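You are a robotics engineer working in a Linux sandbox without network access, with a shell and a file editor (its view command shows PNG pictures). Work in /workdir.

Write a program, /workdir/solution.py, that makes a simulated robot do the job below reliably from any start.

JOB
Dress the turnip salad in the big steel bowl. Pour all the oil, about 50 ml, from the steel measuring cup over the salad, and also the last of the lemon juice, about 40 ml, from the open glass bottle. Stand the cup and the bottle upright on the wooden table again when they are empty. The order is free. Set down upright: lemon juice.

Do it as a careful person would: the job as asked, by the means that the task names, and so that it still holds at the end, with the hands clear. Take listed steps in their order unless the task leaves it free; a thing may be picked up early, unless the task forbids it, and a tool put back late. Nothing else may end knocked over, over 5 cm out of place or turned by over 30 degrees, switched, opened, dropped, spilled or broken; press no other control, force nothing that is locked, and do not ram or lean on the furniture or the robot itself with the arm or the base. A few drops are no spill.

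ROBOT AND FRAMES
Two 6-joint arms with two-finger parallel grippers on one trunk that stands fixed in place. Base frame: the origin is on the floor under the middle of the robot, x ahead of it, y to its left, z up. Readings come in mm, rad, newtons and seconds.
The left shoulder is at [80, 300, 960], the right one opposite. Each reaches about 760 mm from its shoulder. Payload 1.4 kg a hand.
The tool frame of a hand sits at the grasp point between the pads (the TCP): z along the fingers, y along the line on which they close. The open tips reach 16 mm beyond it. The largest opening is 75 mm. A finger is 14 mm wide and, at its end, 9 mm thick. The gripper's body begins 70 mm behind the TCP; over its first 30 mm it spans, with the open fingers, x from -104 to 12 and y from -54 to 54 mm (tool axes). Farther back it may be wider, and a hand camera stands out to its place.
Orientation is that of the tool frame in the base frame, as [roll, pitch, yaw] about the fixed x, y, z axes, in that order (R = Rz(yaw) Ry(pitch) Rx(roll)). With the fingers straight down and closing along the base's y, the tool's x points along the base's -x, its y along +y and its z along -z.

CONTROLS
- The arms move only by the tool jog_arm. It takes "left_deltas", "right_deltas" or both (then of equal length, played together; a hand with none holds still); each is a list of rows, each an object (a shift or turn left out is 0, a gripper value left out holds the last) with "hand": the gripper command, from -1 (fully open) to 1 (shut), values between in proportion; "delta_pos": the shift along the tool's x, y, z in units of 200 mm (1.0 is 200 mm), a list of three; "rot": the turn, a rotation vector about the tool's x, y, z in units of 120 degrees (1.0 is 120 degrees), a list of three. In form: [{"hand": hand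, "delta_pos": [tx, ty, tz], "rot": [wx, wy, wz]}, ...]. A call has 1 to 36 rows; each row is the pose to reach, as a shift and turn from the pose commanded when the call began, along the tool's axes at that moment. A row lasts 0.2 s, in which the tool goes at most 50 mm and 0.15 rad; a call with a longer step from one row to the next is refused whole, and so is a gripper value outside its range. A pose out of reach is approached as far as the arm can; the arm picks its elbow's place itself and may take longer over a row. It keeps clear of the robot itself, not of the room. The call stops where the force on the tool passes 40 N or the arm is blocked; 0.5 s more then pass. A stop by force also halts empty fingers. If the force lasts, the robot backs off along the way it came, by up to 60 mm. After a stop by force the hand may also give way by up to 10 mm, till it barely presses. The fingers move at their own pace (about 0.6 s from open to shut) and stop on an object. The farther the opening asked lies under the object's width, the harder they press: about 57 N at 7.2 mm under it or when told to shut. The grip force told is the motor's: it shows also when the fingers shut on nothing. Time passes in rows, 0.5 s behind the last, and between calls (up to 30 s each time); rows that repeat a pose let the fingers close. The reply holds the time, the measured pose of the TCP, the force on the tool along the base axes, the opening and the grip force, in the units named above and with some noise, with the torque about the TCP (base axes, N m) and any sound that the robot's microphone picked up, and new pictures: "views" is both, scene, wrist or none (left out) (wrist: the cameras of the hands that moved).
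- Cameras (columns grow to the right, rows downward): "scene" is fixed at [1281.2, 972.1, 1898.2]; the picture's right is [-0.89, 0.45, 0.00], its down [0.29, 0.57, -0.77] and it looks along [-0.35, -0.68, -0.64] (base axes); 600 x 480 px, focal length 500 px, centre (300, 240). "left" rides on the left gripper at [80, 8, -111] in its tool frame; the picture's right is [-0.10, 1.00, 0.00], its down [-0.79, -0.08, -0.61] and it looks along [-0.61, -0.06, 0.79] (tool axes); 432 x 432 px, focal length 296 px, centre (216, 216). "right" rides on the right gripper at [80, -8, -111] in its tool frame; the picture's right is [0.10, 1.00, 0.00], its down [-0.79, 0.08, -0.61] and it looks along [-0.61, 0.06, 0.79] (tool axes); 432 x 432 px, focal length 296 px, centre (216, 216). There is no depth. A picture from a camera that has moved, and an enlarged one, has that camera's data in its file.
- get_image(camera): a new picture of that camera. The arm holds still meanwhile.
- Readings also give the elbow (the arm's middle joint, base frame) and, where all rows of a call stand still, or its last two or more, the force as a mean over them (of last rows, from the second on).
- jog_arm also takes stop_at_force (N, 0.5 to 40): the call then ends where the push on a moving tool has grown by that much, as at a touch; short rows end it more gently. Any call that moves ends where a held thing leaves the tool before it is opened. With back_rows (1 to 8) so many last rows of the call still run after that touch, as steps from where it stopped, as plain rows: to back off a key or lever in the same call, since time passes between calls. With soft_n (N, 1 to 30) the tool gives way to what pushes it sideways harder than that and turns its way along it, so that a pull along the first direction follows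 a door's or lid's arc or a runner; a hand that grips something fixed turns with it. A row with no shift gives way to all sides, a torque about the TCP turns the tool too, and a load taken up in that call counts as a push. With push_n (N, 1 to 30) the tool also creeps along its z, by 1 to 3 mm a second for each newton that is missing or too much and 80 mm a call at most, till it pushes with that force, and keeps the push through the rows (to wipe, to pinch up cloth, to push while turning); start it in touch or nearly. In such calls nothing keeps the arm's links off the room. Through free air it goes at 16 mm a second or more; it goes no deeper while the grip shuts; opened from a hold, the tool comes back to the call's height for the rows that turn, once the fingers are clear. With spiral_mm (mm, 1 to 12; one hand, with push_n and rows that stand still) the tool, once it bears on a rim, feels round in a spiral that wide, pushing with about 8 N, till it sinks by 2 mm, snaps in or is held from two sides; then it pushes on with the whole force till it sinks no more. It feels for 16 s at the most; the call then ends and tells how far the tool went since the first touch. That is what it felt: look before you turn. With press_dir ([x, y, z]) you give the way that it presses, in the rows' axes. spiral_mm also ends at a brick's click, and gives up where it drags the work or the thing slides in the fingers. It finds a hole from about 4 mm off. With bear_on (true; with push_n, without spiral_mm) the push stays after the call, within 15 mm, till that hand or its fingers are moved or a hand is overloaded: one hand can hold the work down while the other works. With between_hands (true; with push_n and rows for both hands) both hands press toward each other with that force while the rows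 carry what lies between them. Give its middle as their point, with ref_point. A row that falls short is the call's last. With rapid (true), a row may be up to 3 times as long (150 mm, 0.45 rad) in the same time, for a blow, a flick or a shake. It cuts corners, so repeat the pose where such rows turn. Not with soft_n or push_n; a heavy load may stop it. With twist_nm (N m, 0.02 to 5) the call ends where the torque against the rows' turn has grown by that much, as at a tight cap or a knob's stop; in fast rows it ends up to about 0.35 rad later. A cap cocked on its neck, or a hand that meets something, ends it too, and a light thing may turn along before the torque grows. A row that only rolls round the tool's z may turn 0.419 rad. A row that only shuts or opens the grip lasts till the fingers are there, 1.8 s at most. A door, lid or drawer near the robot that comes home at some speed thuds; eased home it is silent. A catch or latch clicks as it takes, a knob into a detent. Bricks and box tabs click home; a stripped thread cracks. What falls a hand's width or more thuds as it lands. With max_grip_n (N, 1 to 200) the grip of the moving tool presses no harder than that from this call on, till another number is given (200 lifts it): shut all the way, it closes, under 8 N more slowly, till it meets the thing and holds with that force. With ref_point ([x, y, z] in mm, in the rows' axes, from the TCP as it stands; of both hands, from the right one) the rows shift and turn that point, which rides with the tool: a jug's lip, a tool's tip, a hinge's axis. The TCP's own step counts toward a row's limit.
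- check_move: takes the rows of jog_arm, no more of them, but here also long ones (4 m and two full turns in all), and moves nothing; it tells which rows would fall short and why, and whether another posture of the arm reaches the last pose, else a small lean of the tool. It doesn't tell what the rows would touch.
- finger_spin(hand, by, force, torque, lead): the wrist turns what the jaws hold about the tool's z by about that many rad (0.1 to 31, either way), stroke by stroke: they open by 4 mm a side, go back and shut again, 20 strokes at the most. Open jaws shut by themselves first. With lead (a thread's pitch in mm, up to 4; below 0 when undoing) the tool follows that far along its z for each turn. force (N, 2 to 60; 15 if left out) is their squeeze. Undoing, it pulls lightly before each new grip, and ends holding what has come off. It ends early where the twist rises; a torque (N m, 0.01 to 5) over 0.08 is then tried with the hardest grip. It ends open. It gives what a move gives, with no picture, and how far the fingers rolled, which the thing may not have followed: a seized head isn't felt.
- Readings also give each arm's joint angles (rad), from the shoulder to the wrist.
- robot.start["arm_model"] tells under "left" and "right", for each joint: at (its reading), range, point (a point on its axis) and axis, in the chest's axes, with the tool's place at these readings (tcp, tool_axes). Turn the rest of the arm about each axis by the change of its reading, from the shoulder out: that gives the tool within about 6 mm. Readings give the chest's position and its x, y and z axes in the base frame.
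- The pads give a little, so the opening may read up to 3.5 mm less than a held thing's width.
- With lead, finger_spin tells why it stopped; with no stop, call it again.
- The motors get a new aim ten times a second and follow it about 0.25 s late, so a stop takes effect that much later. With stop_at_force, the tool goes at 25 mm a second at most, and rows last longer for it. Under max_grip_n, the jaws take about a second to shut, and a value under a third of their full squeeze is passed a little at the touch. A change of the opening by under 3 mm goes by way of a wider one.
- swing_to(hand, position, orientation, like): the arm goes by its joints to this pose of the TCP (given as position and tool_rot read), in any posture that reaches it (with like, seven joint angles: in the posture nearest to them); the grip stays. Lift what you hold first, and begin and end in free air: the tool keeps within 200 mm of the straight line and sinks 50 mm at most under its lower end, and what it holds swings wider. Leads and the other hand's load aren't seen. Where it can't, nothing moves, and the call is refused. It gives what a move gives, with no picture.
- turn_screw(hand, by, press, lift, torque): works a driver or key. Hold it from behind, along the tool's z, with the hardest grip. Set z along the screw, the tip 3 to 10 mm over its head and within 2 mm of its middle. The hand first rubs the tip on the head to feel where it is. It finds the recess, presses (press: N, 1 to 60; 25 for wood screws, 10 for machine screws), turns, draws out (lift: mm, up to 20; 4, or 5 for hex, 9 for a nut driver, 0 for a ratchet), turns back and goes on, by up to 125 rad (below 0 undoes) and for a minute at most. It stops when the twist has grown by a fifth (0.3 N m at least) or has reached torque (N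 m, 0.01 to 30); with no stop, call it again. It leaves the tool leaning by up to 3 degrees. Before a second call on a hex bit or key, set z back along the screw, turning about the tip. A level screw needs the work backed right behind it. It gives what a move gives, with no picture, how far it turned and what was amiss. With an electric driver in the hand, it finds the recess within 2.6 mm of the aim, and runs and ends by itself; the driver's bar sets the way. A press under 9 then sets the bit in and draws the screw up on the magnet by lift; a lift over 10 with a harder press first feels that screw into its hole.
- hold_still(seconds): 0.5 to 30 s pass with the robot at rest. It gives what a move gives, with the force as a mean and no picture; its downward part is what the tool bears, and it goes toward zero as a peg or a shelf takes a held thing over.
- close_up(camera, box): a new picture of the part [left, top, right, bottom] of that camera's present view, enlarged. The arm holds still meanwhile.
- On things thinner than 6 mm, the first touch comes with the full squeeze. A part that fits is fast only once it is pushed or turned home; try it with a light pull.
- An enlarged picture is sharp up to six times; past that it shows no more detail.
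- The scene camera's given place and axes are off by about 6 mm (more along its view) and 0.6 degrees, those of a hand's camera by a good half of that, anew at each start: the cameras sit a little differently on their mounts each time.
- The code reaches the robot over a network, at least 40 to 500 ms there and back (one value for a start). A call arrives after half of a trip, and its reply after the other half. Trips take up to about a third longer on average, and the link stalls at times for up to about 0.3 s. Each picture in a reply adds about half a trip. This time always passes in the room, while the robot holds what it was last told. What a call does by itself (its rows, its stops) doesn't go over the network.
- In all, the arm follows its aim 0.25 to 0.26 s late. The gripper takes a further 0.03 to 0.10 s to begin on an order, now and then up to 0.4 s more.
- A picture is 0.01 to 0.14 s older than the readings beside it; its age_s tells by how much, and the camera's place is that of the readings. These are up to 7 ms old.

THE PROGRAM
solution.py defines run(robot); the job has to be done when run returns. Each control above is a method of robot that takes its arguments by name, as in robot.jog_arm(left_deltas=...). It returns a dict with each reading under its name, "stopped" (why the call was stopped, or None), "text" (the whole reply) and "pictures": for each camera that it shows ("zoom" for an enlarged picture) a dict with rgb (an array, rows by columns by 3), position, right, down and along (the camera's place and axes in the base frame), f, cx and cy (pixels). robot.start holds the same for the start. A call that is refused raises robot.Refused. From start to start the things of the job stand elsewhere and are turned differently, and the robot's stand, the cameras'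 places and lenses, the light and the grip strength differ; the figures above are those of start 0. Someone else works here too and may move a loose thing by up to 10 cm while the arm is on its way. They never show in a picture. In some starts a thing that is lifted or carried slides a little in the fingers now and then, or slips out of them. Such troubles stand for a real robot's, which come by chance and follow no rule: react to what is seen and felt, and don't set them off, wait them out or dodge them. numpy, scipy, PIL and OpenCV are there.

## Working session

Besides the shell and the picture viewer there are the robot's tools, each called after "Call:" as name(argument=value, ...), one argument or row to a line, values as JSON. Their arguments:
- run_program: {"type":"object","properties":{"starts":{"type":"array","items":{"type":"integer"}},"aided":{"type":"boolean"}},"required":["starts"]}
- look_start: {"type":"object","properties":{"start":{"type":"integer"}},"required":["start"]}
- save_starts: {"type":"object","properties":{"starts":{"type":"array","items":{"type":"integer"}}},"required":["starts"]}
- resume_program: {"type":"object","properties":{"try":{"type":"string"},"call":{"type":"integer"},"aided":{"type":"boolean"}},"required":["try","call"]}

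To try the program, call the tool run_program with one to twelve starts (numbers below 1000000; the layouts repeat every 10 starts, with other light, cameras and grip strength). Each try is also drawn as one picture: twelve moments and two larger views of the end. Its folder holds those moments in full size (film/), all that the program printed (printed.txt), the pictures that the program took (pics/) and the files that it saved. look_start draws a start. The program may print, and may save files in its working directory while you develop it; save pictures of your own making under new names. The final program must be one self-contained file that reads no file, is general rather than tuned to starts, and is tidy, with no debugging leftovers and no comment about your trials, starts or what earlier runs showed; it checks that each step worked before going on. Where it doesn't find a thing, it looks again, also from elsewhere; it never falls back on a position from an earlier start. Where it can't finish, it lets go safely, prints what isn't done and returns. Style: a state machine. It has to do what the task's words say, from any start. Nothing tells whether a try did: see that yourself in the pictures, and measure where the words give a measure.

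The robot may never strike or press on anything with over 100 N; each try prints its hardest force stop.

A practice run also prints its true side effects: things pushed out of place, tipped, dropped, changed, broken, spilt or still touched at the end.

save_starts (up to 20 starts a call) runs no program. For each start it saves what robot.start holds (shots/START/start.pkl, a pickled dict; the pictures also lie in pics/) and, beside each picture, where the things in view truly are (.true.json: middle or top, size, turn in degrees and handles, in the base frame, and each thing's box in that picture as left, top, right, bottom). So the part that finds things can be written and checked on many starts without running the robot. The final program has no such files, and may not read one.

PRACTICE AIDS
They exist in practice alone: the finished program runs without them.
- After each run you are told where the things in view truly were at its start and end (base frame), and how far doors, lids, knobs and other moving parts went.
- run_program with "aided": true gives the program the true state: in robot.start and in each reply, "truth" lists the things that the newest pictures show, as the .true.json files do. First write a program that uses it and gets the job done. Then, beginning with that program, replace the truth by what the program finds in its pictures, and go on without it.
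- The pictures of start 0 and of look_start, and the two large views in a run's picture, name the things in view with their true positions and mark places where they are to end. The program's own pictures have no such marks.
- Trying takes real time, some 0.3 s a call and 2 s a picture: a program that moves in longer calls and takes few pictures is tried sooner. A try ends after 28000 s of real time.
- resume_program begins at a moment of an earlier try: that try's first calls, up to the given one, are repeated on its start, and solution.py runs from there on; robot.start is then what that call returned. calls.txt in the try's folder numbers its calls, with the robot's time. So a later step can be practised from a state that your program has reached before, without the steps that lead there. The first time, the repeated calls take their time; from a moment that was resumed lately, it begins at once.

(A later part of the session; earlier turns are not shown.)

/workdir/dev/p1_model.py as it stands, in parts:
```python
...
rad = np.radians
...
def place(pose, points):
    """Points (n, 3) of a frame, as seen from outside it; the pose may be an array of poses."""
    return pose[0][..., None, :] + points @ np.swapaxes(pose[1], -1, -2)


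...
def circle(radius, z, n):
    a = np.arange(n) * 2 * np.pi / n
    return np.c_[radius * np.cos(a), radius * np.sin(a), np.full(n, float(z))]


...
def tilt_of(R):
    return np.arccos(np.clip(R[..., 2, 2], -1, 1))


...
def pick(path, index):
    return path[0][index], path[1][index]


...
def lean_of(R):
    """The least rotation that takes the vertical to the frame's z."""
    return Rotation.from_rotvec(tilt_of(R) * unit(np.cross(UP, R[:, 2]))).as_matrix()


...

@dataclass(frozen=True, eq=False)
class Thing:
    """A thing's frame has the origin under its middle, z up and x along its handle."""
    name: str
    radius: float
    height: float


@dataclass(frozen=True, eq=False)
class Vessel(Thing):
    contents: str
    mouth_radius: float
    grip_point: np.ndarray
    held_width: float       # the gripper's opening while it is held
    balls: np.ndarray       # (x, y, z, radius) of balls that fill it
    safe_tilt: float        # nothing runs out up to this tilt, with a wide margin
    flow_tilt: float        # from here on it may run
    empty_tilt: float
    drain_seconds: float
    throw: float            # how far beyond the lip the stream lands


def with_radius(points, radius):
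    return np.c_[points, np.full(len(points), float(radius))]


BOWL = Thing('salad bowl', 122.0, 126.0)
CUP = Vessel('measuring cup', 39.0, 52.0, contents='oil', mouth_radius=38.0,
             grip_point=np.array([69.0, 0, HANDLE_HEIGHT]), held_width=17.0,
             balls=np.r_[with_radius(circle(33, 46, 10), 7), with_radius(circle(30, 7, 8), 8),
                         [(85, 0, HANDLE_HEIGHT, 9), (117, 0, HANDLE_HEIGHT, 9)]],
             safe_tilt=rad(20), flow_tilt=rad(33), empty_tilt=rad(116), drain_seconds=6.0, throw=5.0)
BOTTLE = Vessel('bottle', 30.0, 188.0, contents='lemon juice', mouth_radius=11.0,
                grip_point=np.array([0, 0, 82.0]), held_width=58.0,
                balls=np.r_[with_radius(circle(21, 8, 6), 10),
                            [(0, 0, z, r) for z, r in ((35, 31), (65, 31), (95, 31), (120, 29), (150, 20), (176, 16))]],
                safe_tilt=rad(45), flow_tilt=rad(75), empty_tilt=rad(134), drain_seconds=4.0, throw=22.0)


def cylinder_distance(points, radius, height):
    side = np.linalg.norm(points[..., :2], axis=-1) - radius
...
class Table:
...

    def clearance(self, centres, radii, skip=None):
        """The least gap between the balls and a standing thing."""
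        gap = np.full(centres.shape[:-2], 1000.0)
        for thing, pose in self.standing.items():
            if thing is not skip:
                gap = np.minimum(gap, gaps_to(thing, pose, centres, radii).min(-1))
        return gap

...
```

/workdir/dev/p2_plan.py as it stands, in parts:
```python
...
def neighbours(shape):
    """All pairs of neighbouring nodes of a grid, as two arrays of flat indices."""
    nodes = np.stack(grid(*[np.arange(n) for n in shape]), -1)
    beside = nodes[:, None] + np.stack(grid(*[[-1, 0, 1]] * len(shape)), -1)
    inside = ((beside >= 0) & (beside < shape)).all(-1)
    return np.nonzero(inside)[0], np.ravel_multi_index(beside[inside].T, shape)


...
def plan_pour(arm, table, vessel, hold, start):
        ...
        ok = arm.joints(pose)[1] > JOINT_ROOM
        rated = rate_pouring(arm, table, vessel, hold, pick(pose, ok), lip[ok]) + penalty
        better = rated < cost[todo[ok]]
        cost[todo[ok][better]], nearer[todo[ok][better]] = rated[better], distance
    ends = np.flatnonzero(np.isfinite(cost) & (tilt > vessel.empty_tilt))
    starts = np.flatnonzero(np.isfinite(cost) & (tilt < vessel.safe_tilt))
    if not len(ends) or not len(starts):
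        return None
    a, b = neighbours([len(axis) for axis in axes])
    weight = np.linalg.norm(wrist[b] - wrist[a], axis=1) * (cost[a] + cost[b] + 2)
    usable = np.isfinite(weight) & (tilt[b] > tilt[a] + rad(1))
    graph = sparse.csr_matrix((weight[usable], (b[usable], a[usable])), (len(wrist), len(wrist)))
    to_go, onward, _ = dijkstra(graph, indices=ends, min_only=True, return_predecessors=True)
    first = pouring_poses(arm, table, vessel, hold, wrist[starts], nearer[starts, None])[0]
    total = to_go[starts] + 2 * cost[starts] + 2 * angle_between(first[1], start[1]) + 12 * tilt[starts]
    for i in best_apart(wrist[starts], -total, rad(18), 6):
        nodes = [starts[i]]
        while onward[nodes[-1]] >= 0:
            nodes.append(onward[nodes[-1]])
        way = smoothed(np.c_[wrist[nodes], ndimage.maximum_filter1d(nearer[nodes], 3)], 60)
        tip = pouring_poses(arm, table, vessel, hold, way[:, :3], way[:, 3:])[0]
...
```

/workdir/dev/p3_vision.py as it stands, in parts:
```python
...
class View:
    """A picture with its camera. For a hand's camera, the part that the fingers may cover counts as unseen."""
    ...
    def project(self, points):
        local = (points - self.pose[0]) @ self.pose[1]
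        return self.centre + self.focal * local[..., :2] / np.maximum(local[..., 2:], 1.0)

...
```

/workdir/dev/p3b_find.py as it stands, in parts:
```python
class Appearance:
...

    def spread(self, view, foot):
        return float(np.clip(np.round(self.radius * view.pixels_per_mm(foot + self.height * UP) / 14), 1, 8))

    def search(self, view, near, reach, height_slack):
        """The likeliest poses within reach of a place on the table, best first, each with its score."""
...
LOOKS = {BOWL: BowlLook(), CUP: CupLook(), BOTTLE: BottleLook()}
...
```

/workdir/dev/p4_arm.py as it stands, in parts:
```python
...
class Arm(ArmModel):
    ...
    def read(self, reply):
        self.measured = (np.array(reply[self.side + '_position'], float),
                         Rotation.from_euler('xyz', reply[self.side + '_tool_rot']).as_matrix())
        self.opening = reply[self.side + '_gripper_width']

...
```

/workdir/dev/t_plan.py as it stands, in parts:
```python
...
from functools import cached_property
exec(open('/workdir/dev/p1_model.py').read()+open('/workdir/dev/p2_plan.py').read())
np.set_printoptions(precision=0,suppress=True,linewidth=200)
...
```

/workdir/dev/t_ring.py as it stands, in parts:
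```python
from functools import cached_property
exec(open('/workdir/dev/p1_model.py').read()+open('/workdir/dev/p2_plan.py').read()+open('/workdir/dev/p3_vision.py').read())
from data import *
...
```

```bash
cd /workdir/dev; cat aided1.py; cat t_find.py; cat t_track.py; cat vis.py; cat data.py; cat show.py; cat mont.py; ls ../runs; cat ../runs/005_start9/printed.txt | head -80; head -40 ../runs/005_start9/calls.txt
```

```text
import pickle
np.set_printoptions(precision=1,suppress=True,linewidth=200)
class Spy:
    def __init__(s,robot): s.r=robot; s.start=robot.start; s.Refused=robot.Refused; s.log=[('start',{},robot.start)]; s.truth={t['name']:t for t in robot.start.get('truth',[])}
    def __getattr__(s,name):
        def f(**kw):
            r=getattr(s.r,name)(**kw); s.log.append((name,kw,r))
            if r.get('pictures'): s.truth.update({t['name']:t for t in r.get('truth',[])})
            extra=[l for l in r['text'].split('\n') if not l.startswith(('left_','right_','chest','clock','left joints','right joints'))]
            if name=='jog_arm' and (extra or r['stopped']): print('   !!',len(s.log)-1,r['stopped'],extra)
            return r
        return f
def table_from_truth(T):
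    c=T['measuring cup']; Rc=turn('z',rad(c['yaw'])); pc=np.array(c['centre'])-43.5*Rc[:,0]; pc[2]=890
    pb=np.array(T['lemon juice bottle']['centre']); pb[2]=890
    bw=np.array(T['steel salad bowl']['centre']); bw[2]=890
    return Table(bw,{CUP:(pc,Rc),BOTTLE:(pb,np.eye(3))})
def proj(c,P):
    d=np.asarray(P,float)-c['position']; z=d@c['along']
    return np.array([c['cx']+c['f']*(d@c['right'])/z,c['cy']+c['f']*(d@c['down'])/z])
def run(robot):
    robot=Spy(robot); sc=robot.start['pictures']['scene']
    def snap(tag,arm,v,hold,h=55,wrist=False):
        o=compose(arm.measured,hold); P=o[0]+o[1][:,2]*v.height/2
        u,w=proj(sc,P); u=np.clip(u,h*1.25,600-h*1.25); w=np.clip(w,h,480-h)
        robot.close_up(camera='scene',box=[int(u-h*1.25),int(w-h),int(u+h*1.25),int(w+h)])
        if wrist: robot.get_image(camera=arm.side)
        t=robot.truth['measuring cup' if v is CUP else 'lemon juice bottle']
        mid=place(o,np.array([[43.5,0,26]] if v is CUP else [[0,0,94]]))[0]
        r=[x for x in robot.log if x[0]=='jog_arm'][-1][2]
        print(len(robot.log)-1,tag,'t',r['clock'],'lag',arm.measured[0]-arm.aim[0],'w',arm.opening,'F',r[arm.side+'_contact_force'],'tilt read %.0f true %s'%(np.degrees(tilt_of(o[1])),t['tilt']),'true-read',np.array(t['centre'])-mid,{k:x for k,x in t.items() if k not in('name','centre','size','tilt','foot_top_z','handles','box')})
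    arms={s:Arm(robot,s) for s in ('left','right')}
    table=table_from_truth(robot.truth)
    for a in arms.values():
        up=a.aimed(a.aim[0]+[-10,0,105],rad(5))
        a.follow(join(line(a.aim,up),a.swing_path(up,a.rest())))
    for v,arm in ((CUP,arms['left']),(BOTTLE,arms['right'])):
        robot.get_image(camera='scene'); table=table_from_truth(robot.truth)
        g=plan_grasp(arm,table,v); stand=table.standing[v]
        at=compose(stand,g.tool); pre=shifted(at,stand[1]@g.approach)
        arm.follow(plan_travel(arm,table,arm.aim,pre,75),hand=1-2*grasp_opening(v)/75)
        arm.settle(pre); robot.get_image(camera=arm.side)
        print('moved?',table_from_truth(robot.truth).standing[v][0]-stand[0])
        arm.follow(line(arm.aim,arm.corrected(at)),speed=60); arm.settle(at)
        snap('at',arm,v,g.hold,wrist=True)
        arm.grip(0); snap('shut',arm,v,g.hold,wrist=True)
        home=arm.aim
        arm.move_by(LIFT*UP,speed=60); snap('lift',arm,v,g.hold)
        table=Table(table_from_truth(robot.truth).bowl,table.standing)
        p=plan_pour(arm,table,v,g.hold,shifted(at,LIFT*UP))
        arm.follow(p.carry,speed=100,spin=0.5); snap('carried',arm,v,g.hold)
        print('bowl moved?',table_from_truth(robot.truth).bowl-table.bowl)
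        tl=np.degrees(tilt_of(p.tip[1]@g.hold[1])); k0=0
        for th in ((45,60,80,100,200) if v is CUP else (75,95,105,118,200)):
            k=min(np.searchsorted(np.maximum.accumulate(tl),th)+1,len(tl))
            arm.follow(pick(p.tip,slice(k0,k)),speed=80,spin=0.35); k0=k; snap('tip',arm,v,g.hold)
        robot.hold_still(seconds=v.drain_seconds); snap('drained',arm,v,g.hold)
        arm.follow(pick(p.tip,slice(None,None,-1)),speed=120,spin=0.6); snap('back',arm,v,g.hold)
        arm.follow(join(pick(p.carry,slice(None,None,-1)),line(pick(p.carry,0),shifted(home,20*UP))),speed=120); snap('over',arm,v,g.hold)
        arm.follow(line(arm.aim,shifted(home,-4*UP)),speed=30); snap('down',arm,v,g.hold)
        arm.grip(grasp_opening(v)); snap('open',arm,v,g.hold)
        arm.move_by(stand[1]@g.approach,speed=80); snap('away',arm,v,g.hold,wrist=True)
        arm.follow(plan_travel(arm,table,arm.aim,arm.rest(),75))
    pickle.dump(robot.log,open('log.pkl','wb'))
from vis import *
L={'bowl':BowlLook(),'cup':CupLook(),'bottle':BottleLook()}
lev=lambda p,d:p[0] if not d['side'] else d['tool'][0]+Rotation.from_rotvec(np.cross(p[1][:,2],UP)).apply(p[0]-d['tool'][0])
which=sys.argv[1]; tags=sys.argv[2].split(','); ims=[];lab=[]
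rs=np.random.default_rng(1)
for d in load(tags,sys.argv[3].split(',') if len(sys.argv)>3 else ('006',)):
    v=view(d); tp=(d['bowl'],np.eye(3)) if which=='bowl' else d[which]; t=time.time()
    hand=bool(d['side'])
    near=tp[0]+np.r_[rs.normal(0,30,2),rs.normal(0,8)]
    r=L[which].search(v,near,400 if not hand else 250,15)
    if not r: print(d['name'],'none'); continue
    p,s=r[0]; other=[x[1] for x in r if np.linalg.norm(v.project(x[0][0]+L[which].height*UP)-v.project(p[0]+L[which].height*UP))>L[which].radius*.5*v.pixels_per_mm(p[0])]
    yaw=np.degrees(np.arctan2(*(tp[1].T@p[1])[1::-1,0]))
    print('%-11s'%d['name'],'score %.2f next %.2f'%(s,max(other+[0])),'err',lev(p,d)-tp[0],'tilt %.1f'%np.degrees(tilt_of(p[1])),'yaw %.0f'%yaw if which=='cup' else '','col %.2f'%L[which].colours(v,(p[0][None],p[1][None]))[0],'%.1fs'%(time.time()-t))
    ims.append(draw(d,v,place(p,L[which].outline[0][::2]))); lab.append(d['name'])
mont(ims[:36],'/workdir/v/a.png',6,0.55 if ims[0].shape[1]>500 else .72,lab)
from vis import *
L={'cup':CupLook(),'bottle':BottleLook()}
which=sys.argv[1]; tags=sys.argv[2].split(','); ims=[];lab=[]
rs=np.random.default_rng(1); look=L[which]
for d in load(tags,sys.argv[3].split(',') if len(sys.argv)>3 else ('006',)):
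    v=view(d); tp=d[which]; t=time.time(); g=look.grip_point[None]
    ref,s0=look.track(v,tp,12); out=[]
    for k in range(3):
        p,s=look.track(v,(place(ref,g)[0]+rs.normal(0,8,3)-tp[1]@g[0],tp[1]),12); out.append('%.1f(%.2f)'%(np.linalg.norm(place(p,g)-place(ref,g)),s))
    mv=[]
    for k in range(4):
        a=rs.uniform(0,6.28); p,s=look.track(v,(tp[0]+rs.uniform(50,100)*np.array([np.cos(a),np.sin(a),0]),tp[1]),12); e=np.linalg.norm(place(p,g)-place(ref,g)); mv.append('%.2f'%s if e>6 else 'ok')
    print('%-10s'%d['name'],'%.2f'%s0,(place(ref,g)-place(tp,g))[0],'tilt %.1f'%np.degrees(tilt_of(ref[1])),'again',*out,'moved',*mv,'%.1fs'%((time.time()-t)/8))
    ims.append(draw(d,v,place(ref,look.close_outline[0]))); lab.append(d['name'])
mont(ims[:24],f'/workdir/v/{which}.png',6,.75,lab)
from functools import cached_property
import sys,time
sys.path.insert(0,'/workdir/dev')
exec(''.join(open(f'/workdir/dev/{p}.py').read() for p in ('p1_model','p2_plan','p3_vision','p3b_find')))
from data import *
np.set_printoptions(precision=1,suppress=True,linewidth=200)
def draw(d,v,P,col=(255,0,255),im=None):
    if im is None: im=np.ascontiguousarray(d['pic']['rgb']).copy()
    for u in v.project(P)-0.5:
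        if abs(u).max()<5000: cv2.circle(im,tuple(int(round(c*8)) for c in u),8,col,-1,cv2.LINE_AA,3)
    return im
def view(d): return View(d['pic'],ArmModel(d['side']) if d['side'] else None)
import pickle,glob,sys,re
sys.path.insert(0,'/workdir/dev')
from mont import mont
def load(tags,runs=('006',)):
    out=[]
    for r in runs:
        for f in sorted(glob.glob(f'/workdir/runs/{r}_*/data.pkl'),key=lambda f:int(re.search(r'start(\d+)',f)[1])):
            for d in pickle.load(open(f,'rb')):
                if d['tag'] in tags: d['start']=int(re.search(r'start(\d+)',f)[1]); d['name']=f"{d['start']} {d['tag']}"; out.append(d)
    return out
import sys,pickle,glob
sys.path.insert(0,'/workdir/dev')
from mont import mont
run=sys.argv[1]; log=pickle.load(open(glob.glob(f'/workdir/runs/{run}*/log.pkl')[0],'rb'))
cols=int(sys.argv[2]); sc=float(sys.argv[3]); ims=[];lab=[]
sel=sys.argv[4:]
idx=[]
for s in sel:
    if '-' in s: a,b=s.split('-'); idx+=range(int(a),min(int(b)+1,len(log)))
    else: idx.append(int(s))
for i in idx:
    for k,p in log[i][2].get('pictures',{}).items(): ims.append(p['rgb']); lab.append(f'{i} {k}')
mont(ims,'/workdir/v/a.png',cols,sc,lab)
import sys, numpy as np
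from PIL import Image, ImageDraw
def mont(items, out, cols=3, scale=1.0, labels=None):
    ims=[(Image.open(i).convert('RGB') if isinstance(i,str) else Image.fromarray(i)) for i in items]
    ims=[i.resize((int(i.width*scale),int(i.height*scale)),Image.LANCZOS) if scale!=1 else i for i in ims]
    w=max(i.width for i in ims); h=max(i.height for i in ims); rows=(len(ims)+cols-1)//cols
    M=Image.new('RGB',(w*cols,h*rows)); d=ImageDraw.Draw(M)
    for k,i in enumerate(ims):
        M.paste(i,((k%cols)*w,(k//cols)*h))
        l=labels[k] if labels else (items[k].split('/')[-1] if isinstance(items[k],str) else '')
        d.text(((k%cols)*w+3,(k//cols)*h+3),str(l),fill=(255,0,255))
    M.save(out)
if __name__=='__main__':
    mont(sys.argv[4:],sys.argv[1],int(sys.argv[2]),float(sys.argv[3]))
002_start1
003_start0
004_start19
005_start9
006_start0
006_start1
006_start10
006_start11
006_start12
006_start2
006_start3
006_start4
006_start5
006_start6
006_start7
006_start8
moved? [0. 0. 0.]
11 at t 15.7 lag [ 1.1 -0.4  5. ] w 54.8 F [-0.6, -0.6, 1.1] tilt read 0 true 0 true-read [-0.6  0.6  0.7] {'yaw': -38.0}
14 shut t 17.8 lag [ 0.9 -0.3  4.8] w 17.1 F [-0.2, -0.1, 0.6] tilt read 0 true 0 true-read [0.7 0.6 0.9] {'yaw': -39.0}
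16 lift t 19.7 lag [-2.3 -0.1 -6.4] w 17.1 F [-3.3, -0.4, -1.5] tilt read 2 true 2 true-read [0.3 1.3 0.5] {'yaw': -39.0}
18 carried t 25.6 lag [-1.7  2.3 -4.3] w 17.1 F [-9.8, 6.2, -8.8] tilt read 15 true 14 true-read [ 3.2  5.  -4.5] {'yaw': -63.0}
bowl moved? [0. 0. 0.]
20 tip t 28.8 lag [  2.6   1.4 -21.8] w 17.1 F [5.1, -1.8, -0.2] tilt read 42 true 42 true-read [  2.    3.4 -10.2] {'yaw': -88.0}
22 tip t 30.9 lag [  3.    0.3 -21.9] w 17.1 F [6.4, -4.0, 1.1] tilt read 58 true 57 true-read [  2.5   2.3 -12.2] {'yaw': -99.0}
24 tip t 33.3 lag [  3.4   1.4 -14.9] w 16.7 F [5.3, -3.4, 0.0] tilt read 78 true 79 true-read [  2.5  -7.2 -12.2] {'yaw': -111.0}
26 tip t 35.6 lag [ 2.6  1.3 -2.3] w 16.2 F [0.6, -0.4, 0.7] tilt read 100 true 99 true-read [  3.4  -9.3 -13.2] {'yaw': -114.0}
28 tip t 37.8 lag [ 1.8 -0.  -7.1] w 16.2 F [-2.8, 1.9, 0.7] tilt read 116 true 114 true-read [  4.2 -12.  -13.9] {'yaw': -111.0}
30 drained t 37.8 lag [ 1.8 -0.  -7.1] w 16.2 F [-2.8, 1.9, 0.7] tilt read 116 true 114 true-read [  4.2 -12.  -13.9] {'yaw': -111.0}
32 back t 48.1 lag [  0.5  -2.3 -14.2] w 16.2 F [5.6, -3.8, 1.2] tilt read 14 true 18 true-read [ 8.3 -8.7 -5. ] {'yaw': -65.0}
34 over t 52.9 lag [-0.8  1.2  5.7] w 16.2 F [0.0, -0.4, 1.9] tilt read 0 true 8 true-read [12.4 -6.  -3.1] {'yaw': -41.0}
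36 down t 55.1 lag [ 3.6 -1.  13.8] w 16.1 F [1.3, -0.1, 3.9] tilt read 1 true 3 true-read [ 9.6 -5.5 -0.5] {'yaw': -40.0}
38 open t 57.0 lag [ 1.8 -0.7 10.1] w 55.4 F [-0.2, -0.5, 2.2] tilt read 1 true 0 true-read [11.5 -6.8  0.1] {'yaw': -42.0}
41 away t 58.8 lag [-1.3 -0.8 -3.2] w 55.4 F [-4.0, -0.4, -1.8] tilt read 1 true 0 true-read [ 15.1  -6.8 -32.2] {'yaw': -42.0}
moved? [0. 0. 0.]
53 at t 74.2 lag [1.9 1.1 6.7] w 75.1 F [1.0, 0.3, 1.3] tilt read 0 true 0 true-read [ 0.2 -0.3  1. ] {'yaw': -38.0}
56 shut t 76.1 lag [1.7 1.3 6.5] w 58.2 F [0.4, -0.2, 0.5] tilt read 0 true 0 true-read [ 0.4 -0.5  1.2] {'yaw': -38.0}
58 lift t 78.0 lag [ -7.2  -0.9 -26.1] w 58.2 F [0.0, -0.1, -4.5] tilt read 5 true 5 true-read [-0.2 -0.4 -0.4] {'yaw': -38.0}
60 carried t 82.5 lag [ -2.5  -2.6 -20.7] w 57.7 F [0.3, 0.5, -3.7] tilt read 5 true 5 true-read [-0.5 -0.7  0.6] {'yaw': -38.0}
bowl moved? [0. 0. 0.]
62 tip t 87.6 lag [ -3.7  -4.6 -14.5] w 57.4 F [-8.5, -4.1, -7.6] tilt read 75 true 70 true-read [ 2.2 -0.4 -8. ] {'yaw': -39.0}
64 tip t 90.0 lag [ -1.8  -3.8 -13.8] w 57.4 F [-11.3, -4.3, -5.9] tilt read 96 true 91 true-read [  4.    0.1 -10.4] {'yaw': -154.0}
66 tip t 91.8 lag [ -1.3  -2.  -13. ] w 57.4 F [-6.4, -2.5, -4.6] tilt read 105 true 100 true-read [  2.7   0.2 -11. ] {'yaw': 170.0}
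68 tip t 93.7 lag [ -0.1  -1.6 -11. ] w 57.1 F [-5.6, -1.6, -3.4] tilt read 116 true 111 true-read [  2.9   1.5 -11.6] {'yaw': 161.0}
70 tip t 95.9 lag [  1.1   0.2 -11.5] w 57.1 F [3.6, 0.9, -1.0] tilt read 131 true 124 true-read [  2.5   3.5 -12.3] {'yaw': 156.0}
72 drained t 95.9 lag [  1.1   0.2 -11.5] w 57.1 F [3.6, 0.9, -1.0] tilt read 131 true 124 true-read [  2.5   2.5 -12.3] {'yaw': 156.0}
74 back t 105.3 lag [ -2.8  -1.3 -16.5] w 57.1 F [1.3, 1.1, -2.3] tilt read 4 true 5 true-read [-0.2 -0.9 -7.6] {'yaw': -36.0}
76 over t 109.0 lag [-2.2 -0.1  2.5] w 57.1 F [-1.1, 0.6, 3.8] tilt read 2 true 3 true-read [  1.2   0.9 -13.9] {'yaw': -34.0}
78 down t 111.2 lag [ 6.5  2.  26.8] w 57.1 F [-2.2, -0.1, 6.5] tilt read 3 true 7 true-read [  1.9   0.9 -12.9] {'yaw': -35.0}
80 open t 113.0 lag [ 4.9  1.5 12.2] w 75.3 F [0.8, 0.8, 2.7] tilt read 1 true 0 true-read [16.3  3.3 -0.5] {'yaw': -34.0}
83 away t 115.1 lag [2.5 0.7 1.3] w 75.3 F [2.9, 1.4, -0.3] tilt read 1 true 0 true-read [81.1 17.6  2.4] {'yaw': -34.0}
1 3.0 s jog_arm
2 6.0 s jog_arm
3 6.1 s get_image
4 10.1 s jog_arm
5 11.3 s jog_arm
6 11.4 s get_image
7 13.2 s jog_arm
8 14.5 s jog_arm
9 15.7 s jog_arm
10 15.8 s close_up
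11 15.9 s get_image
12 17.8 s jog_arm
13 17.9 s close_up
14 18.1 s get_image
15 19.7 s jog_arm
16 19.8 s close_up
17 25.6 s jog_arm
18 25.7 s close_up
19 28.8 s jog_arm
20 28.9 s close_up
21 30.9 s jog_arm
22 31.0 s close_up
23 33.3 s jog_arm
24 33.4 s close_up
25 35.6 s jog_arm
26 35.7 s close_up
27 37.8 s jog_arm
28 37.9 s close_up
29 43.6 s hold_still
30 43.7 s close_up
31 48.1 s jog_arm
32 48.2 s close_up
33 52.9 s jog_arm
34 53.0 s close_up
35 55.1 s jog_arm
36 55.2 s close_up
37 57.0 s jog_arm
38 57.1 s close_up
39 58.8 s jog_arm
40 58.9 s close_up
```

View /workdir/runs/005_start9/film.png

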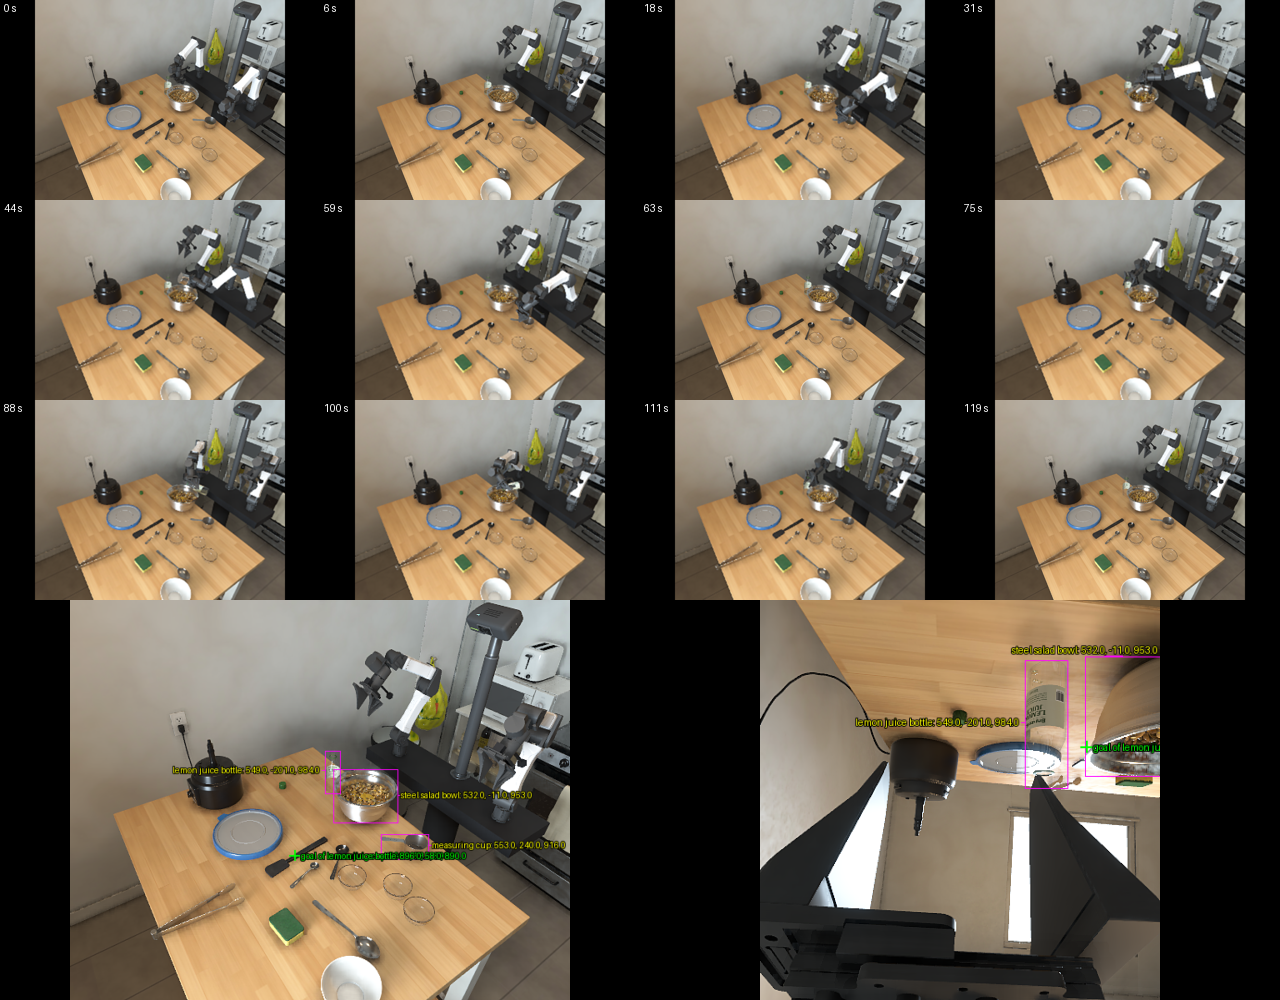

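```bash
cd /workdir/dev; cp p1_model.py p2_plan.py p3_vision.py p3b_find.py p4_arm.py old/ ; python - <<'EOF'
import re
s=open('p2_plan.py').read()
s=s.replace("""    a, b = neighbours([len(axis) for axis in axes])
    weight = np.linalg.norm(wrist[b] - wrist[a], axis=1) * (cost[a] + cost[b] + 2)
    usable = np.isfinite(weight) & (tilt[b] > tilt[a] + rad(1))
    graph = sparse.csr_matrix((weight[usable], (b[usable], a[usable])), (len(wrist), len(wrist)))
""","""    a, b = neighbours([len(axis) for axis in axes])
    a, b = pick((a, b), np.isfinite(cost[a] + cost[b]) & (tilt[b] > tilt[a] + rad(1)))
    weight = np.linalg.norm(wrist[b] - wrist[a], axis=1) * (cost[a] + cost[b] + 2)
    graph = sparse.csr_matrix((weight, (b, a)), (len(wrist), len(wrist)))
""")
open('p2_plan.py','w').write(s)

s=open('p1_model.py').read()
s=s.replace("""    def clearance(self, centres, radii, skip=None):""","""    def spot(self, position):
        return np.r_[position[:2], self.height]

    def put(self, thing, pose):
        self.standing[thing] = self.spot(pose[0]), pose[1]

    def set_height(self, height):
        self.height = height
        for thing, pose in self.standing.items():
            self.put(thing, pose)

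    def clearance(self, centres, radii, skip=None):""")
open('p1_model.py','w').write(s)

s=open('p3b_find.py').read()
s=s[:s.index('@dataclass\nclass Sighting')]+'''@dataclass
class Sighting:
    view: View
    apparent: tuple         # the pose that fits the picture; it leans as much as the camera's aim is off
    stand: tuple            # the same, set level


def levelled(thing, apparent, pivot):
    """The pose of a standing thing that appears to lean, with the lean taken out by a turn about the pivot."""
    back = lean_of(apparent[1]).T
    return pivot + back @ (apparent[0] - pivot), back @ apparent[1] if thing is CUP else np.eye(3)


class Eyes:
    """The cameras: a hand's where an arm is named, else the scene camera."""

    def __init__(self, robot):
        self.robot = robot
        self.scene_shift = np.zeros(3)

    def whole(self, arm):
        return View(self.robot.get_image(camera=arm.side)['pictures'][arm.side], arm)

    def enlarged(self, whole, arm, points):
        pixels = whole.project(points)
        half = np.clip((np.ptp(pixels, axis=0) / whole.size).max() / 2, 1 / 12, 0.48) * whole.size
        middle = np.clip((pixels.min(0) + pixels.max(0)) / 2, half, whole.size - half)
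        box = np.r_[middle - half, middle + half].round().astype(int).tolist()
        picture = self.robot.close_up(camera=arm.side if arm else 'scene', box=box)['pictures']['zoom']
        return View(picture, arm, 0.0 if arm else self.scene_shift)

    def find(self, thing, near, reach, arm=None, height_slack=15.0):
        """A sighting of the thing, standing within reach of a place on the table, or None."""
        look = LOOKS[thing]
        whole = self.whole(arm) if arm else View(self.robot.start['pictures']['scene'], shift=self.scene_shift)
        wide = whole if arm else self.enlarged(whole, arm, near + circle(reach + look.radius, look.height, 12))
        for guess, score in look.search(wide, near, reach, height_slack)[:3]:
            if score < 0.1:
                break
            view = self.enlarged(whole, arm, place(guess, look.surroundings))
            for pose, score in look.search(view, np.r_[look.top(guess)[:2], near[2]], 90, height_slack)[:1]:
                if score > look.enough and tilt_of(pose[1]) < rad(12):
                    return Sighting(view, pose, levelled(thing, pose, arm.measured[0] if arm else look.top(pose)))
        return None
'''
open('p3b_find.py','w').write(s)
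s=open('p3_vision.py').read()
s=s.replace('''    def spread(self, view, foot):''','''    def top(self, pose):
        return pose[0] + self.height * pose[1][:, 2]

    def spread(self, view, foot):''')
open('p3_vision.py','w').write(s)
EOF
grep -n "def top" -A3 p3_vision.py p3b_find.py; grep -n "class Appearance" p3*.py
```

```text
p3b_find.py:3:class Appearance:
```

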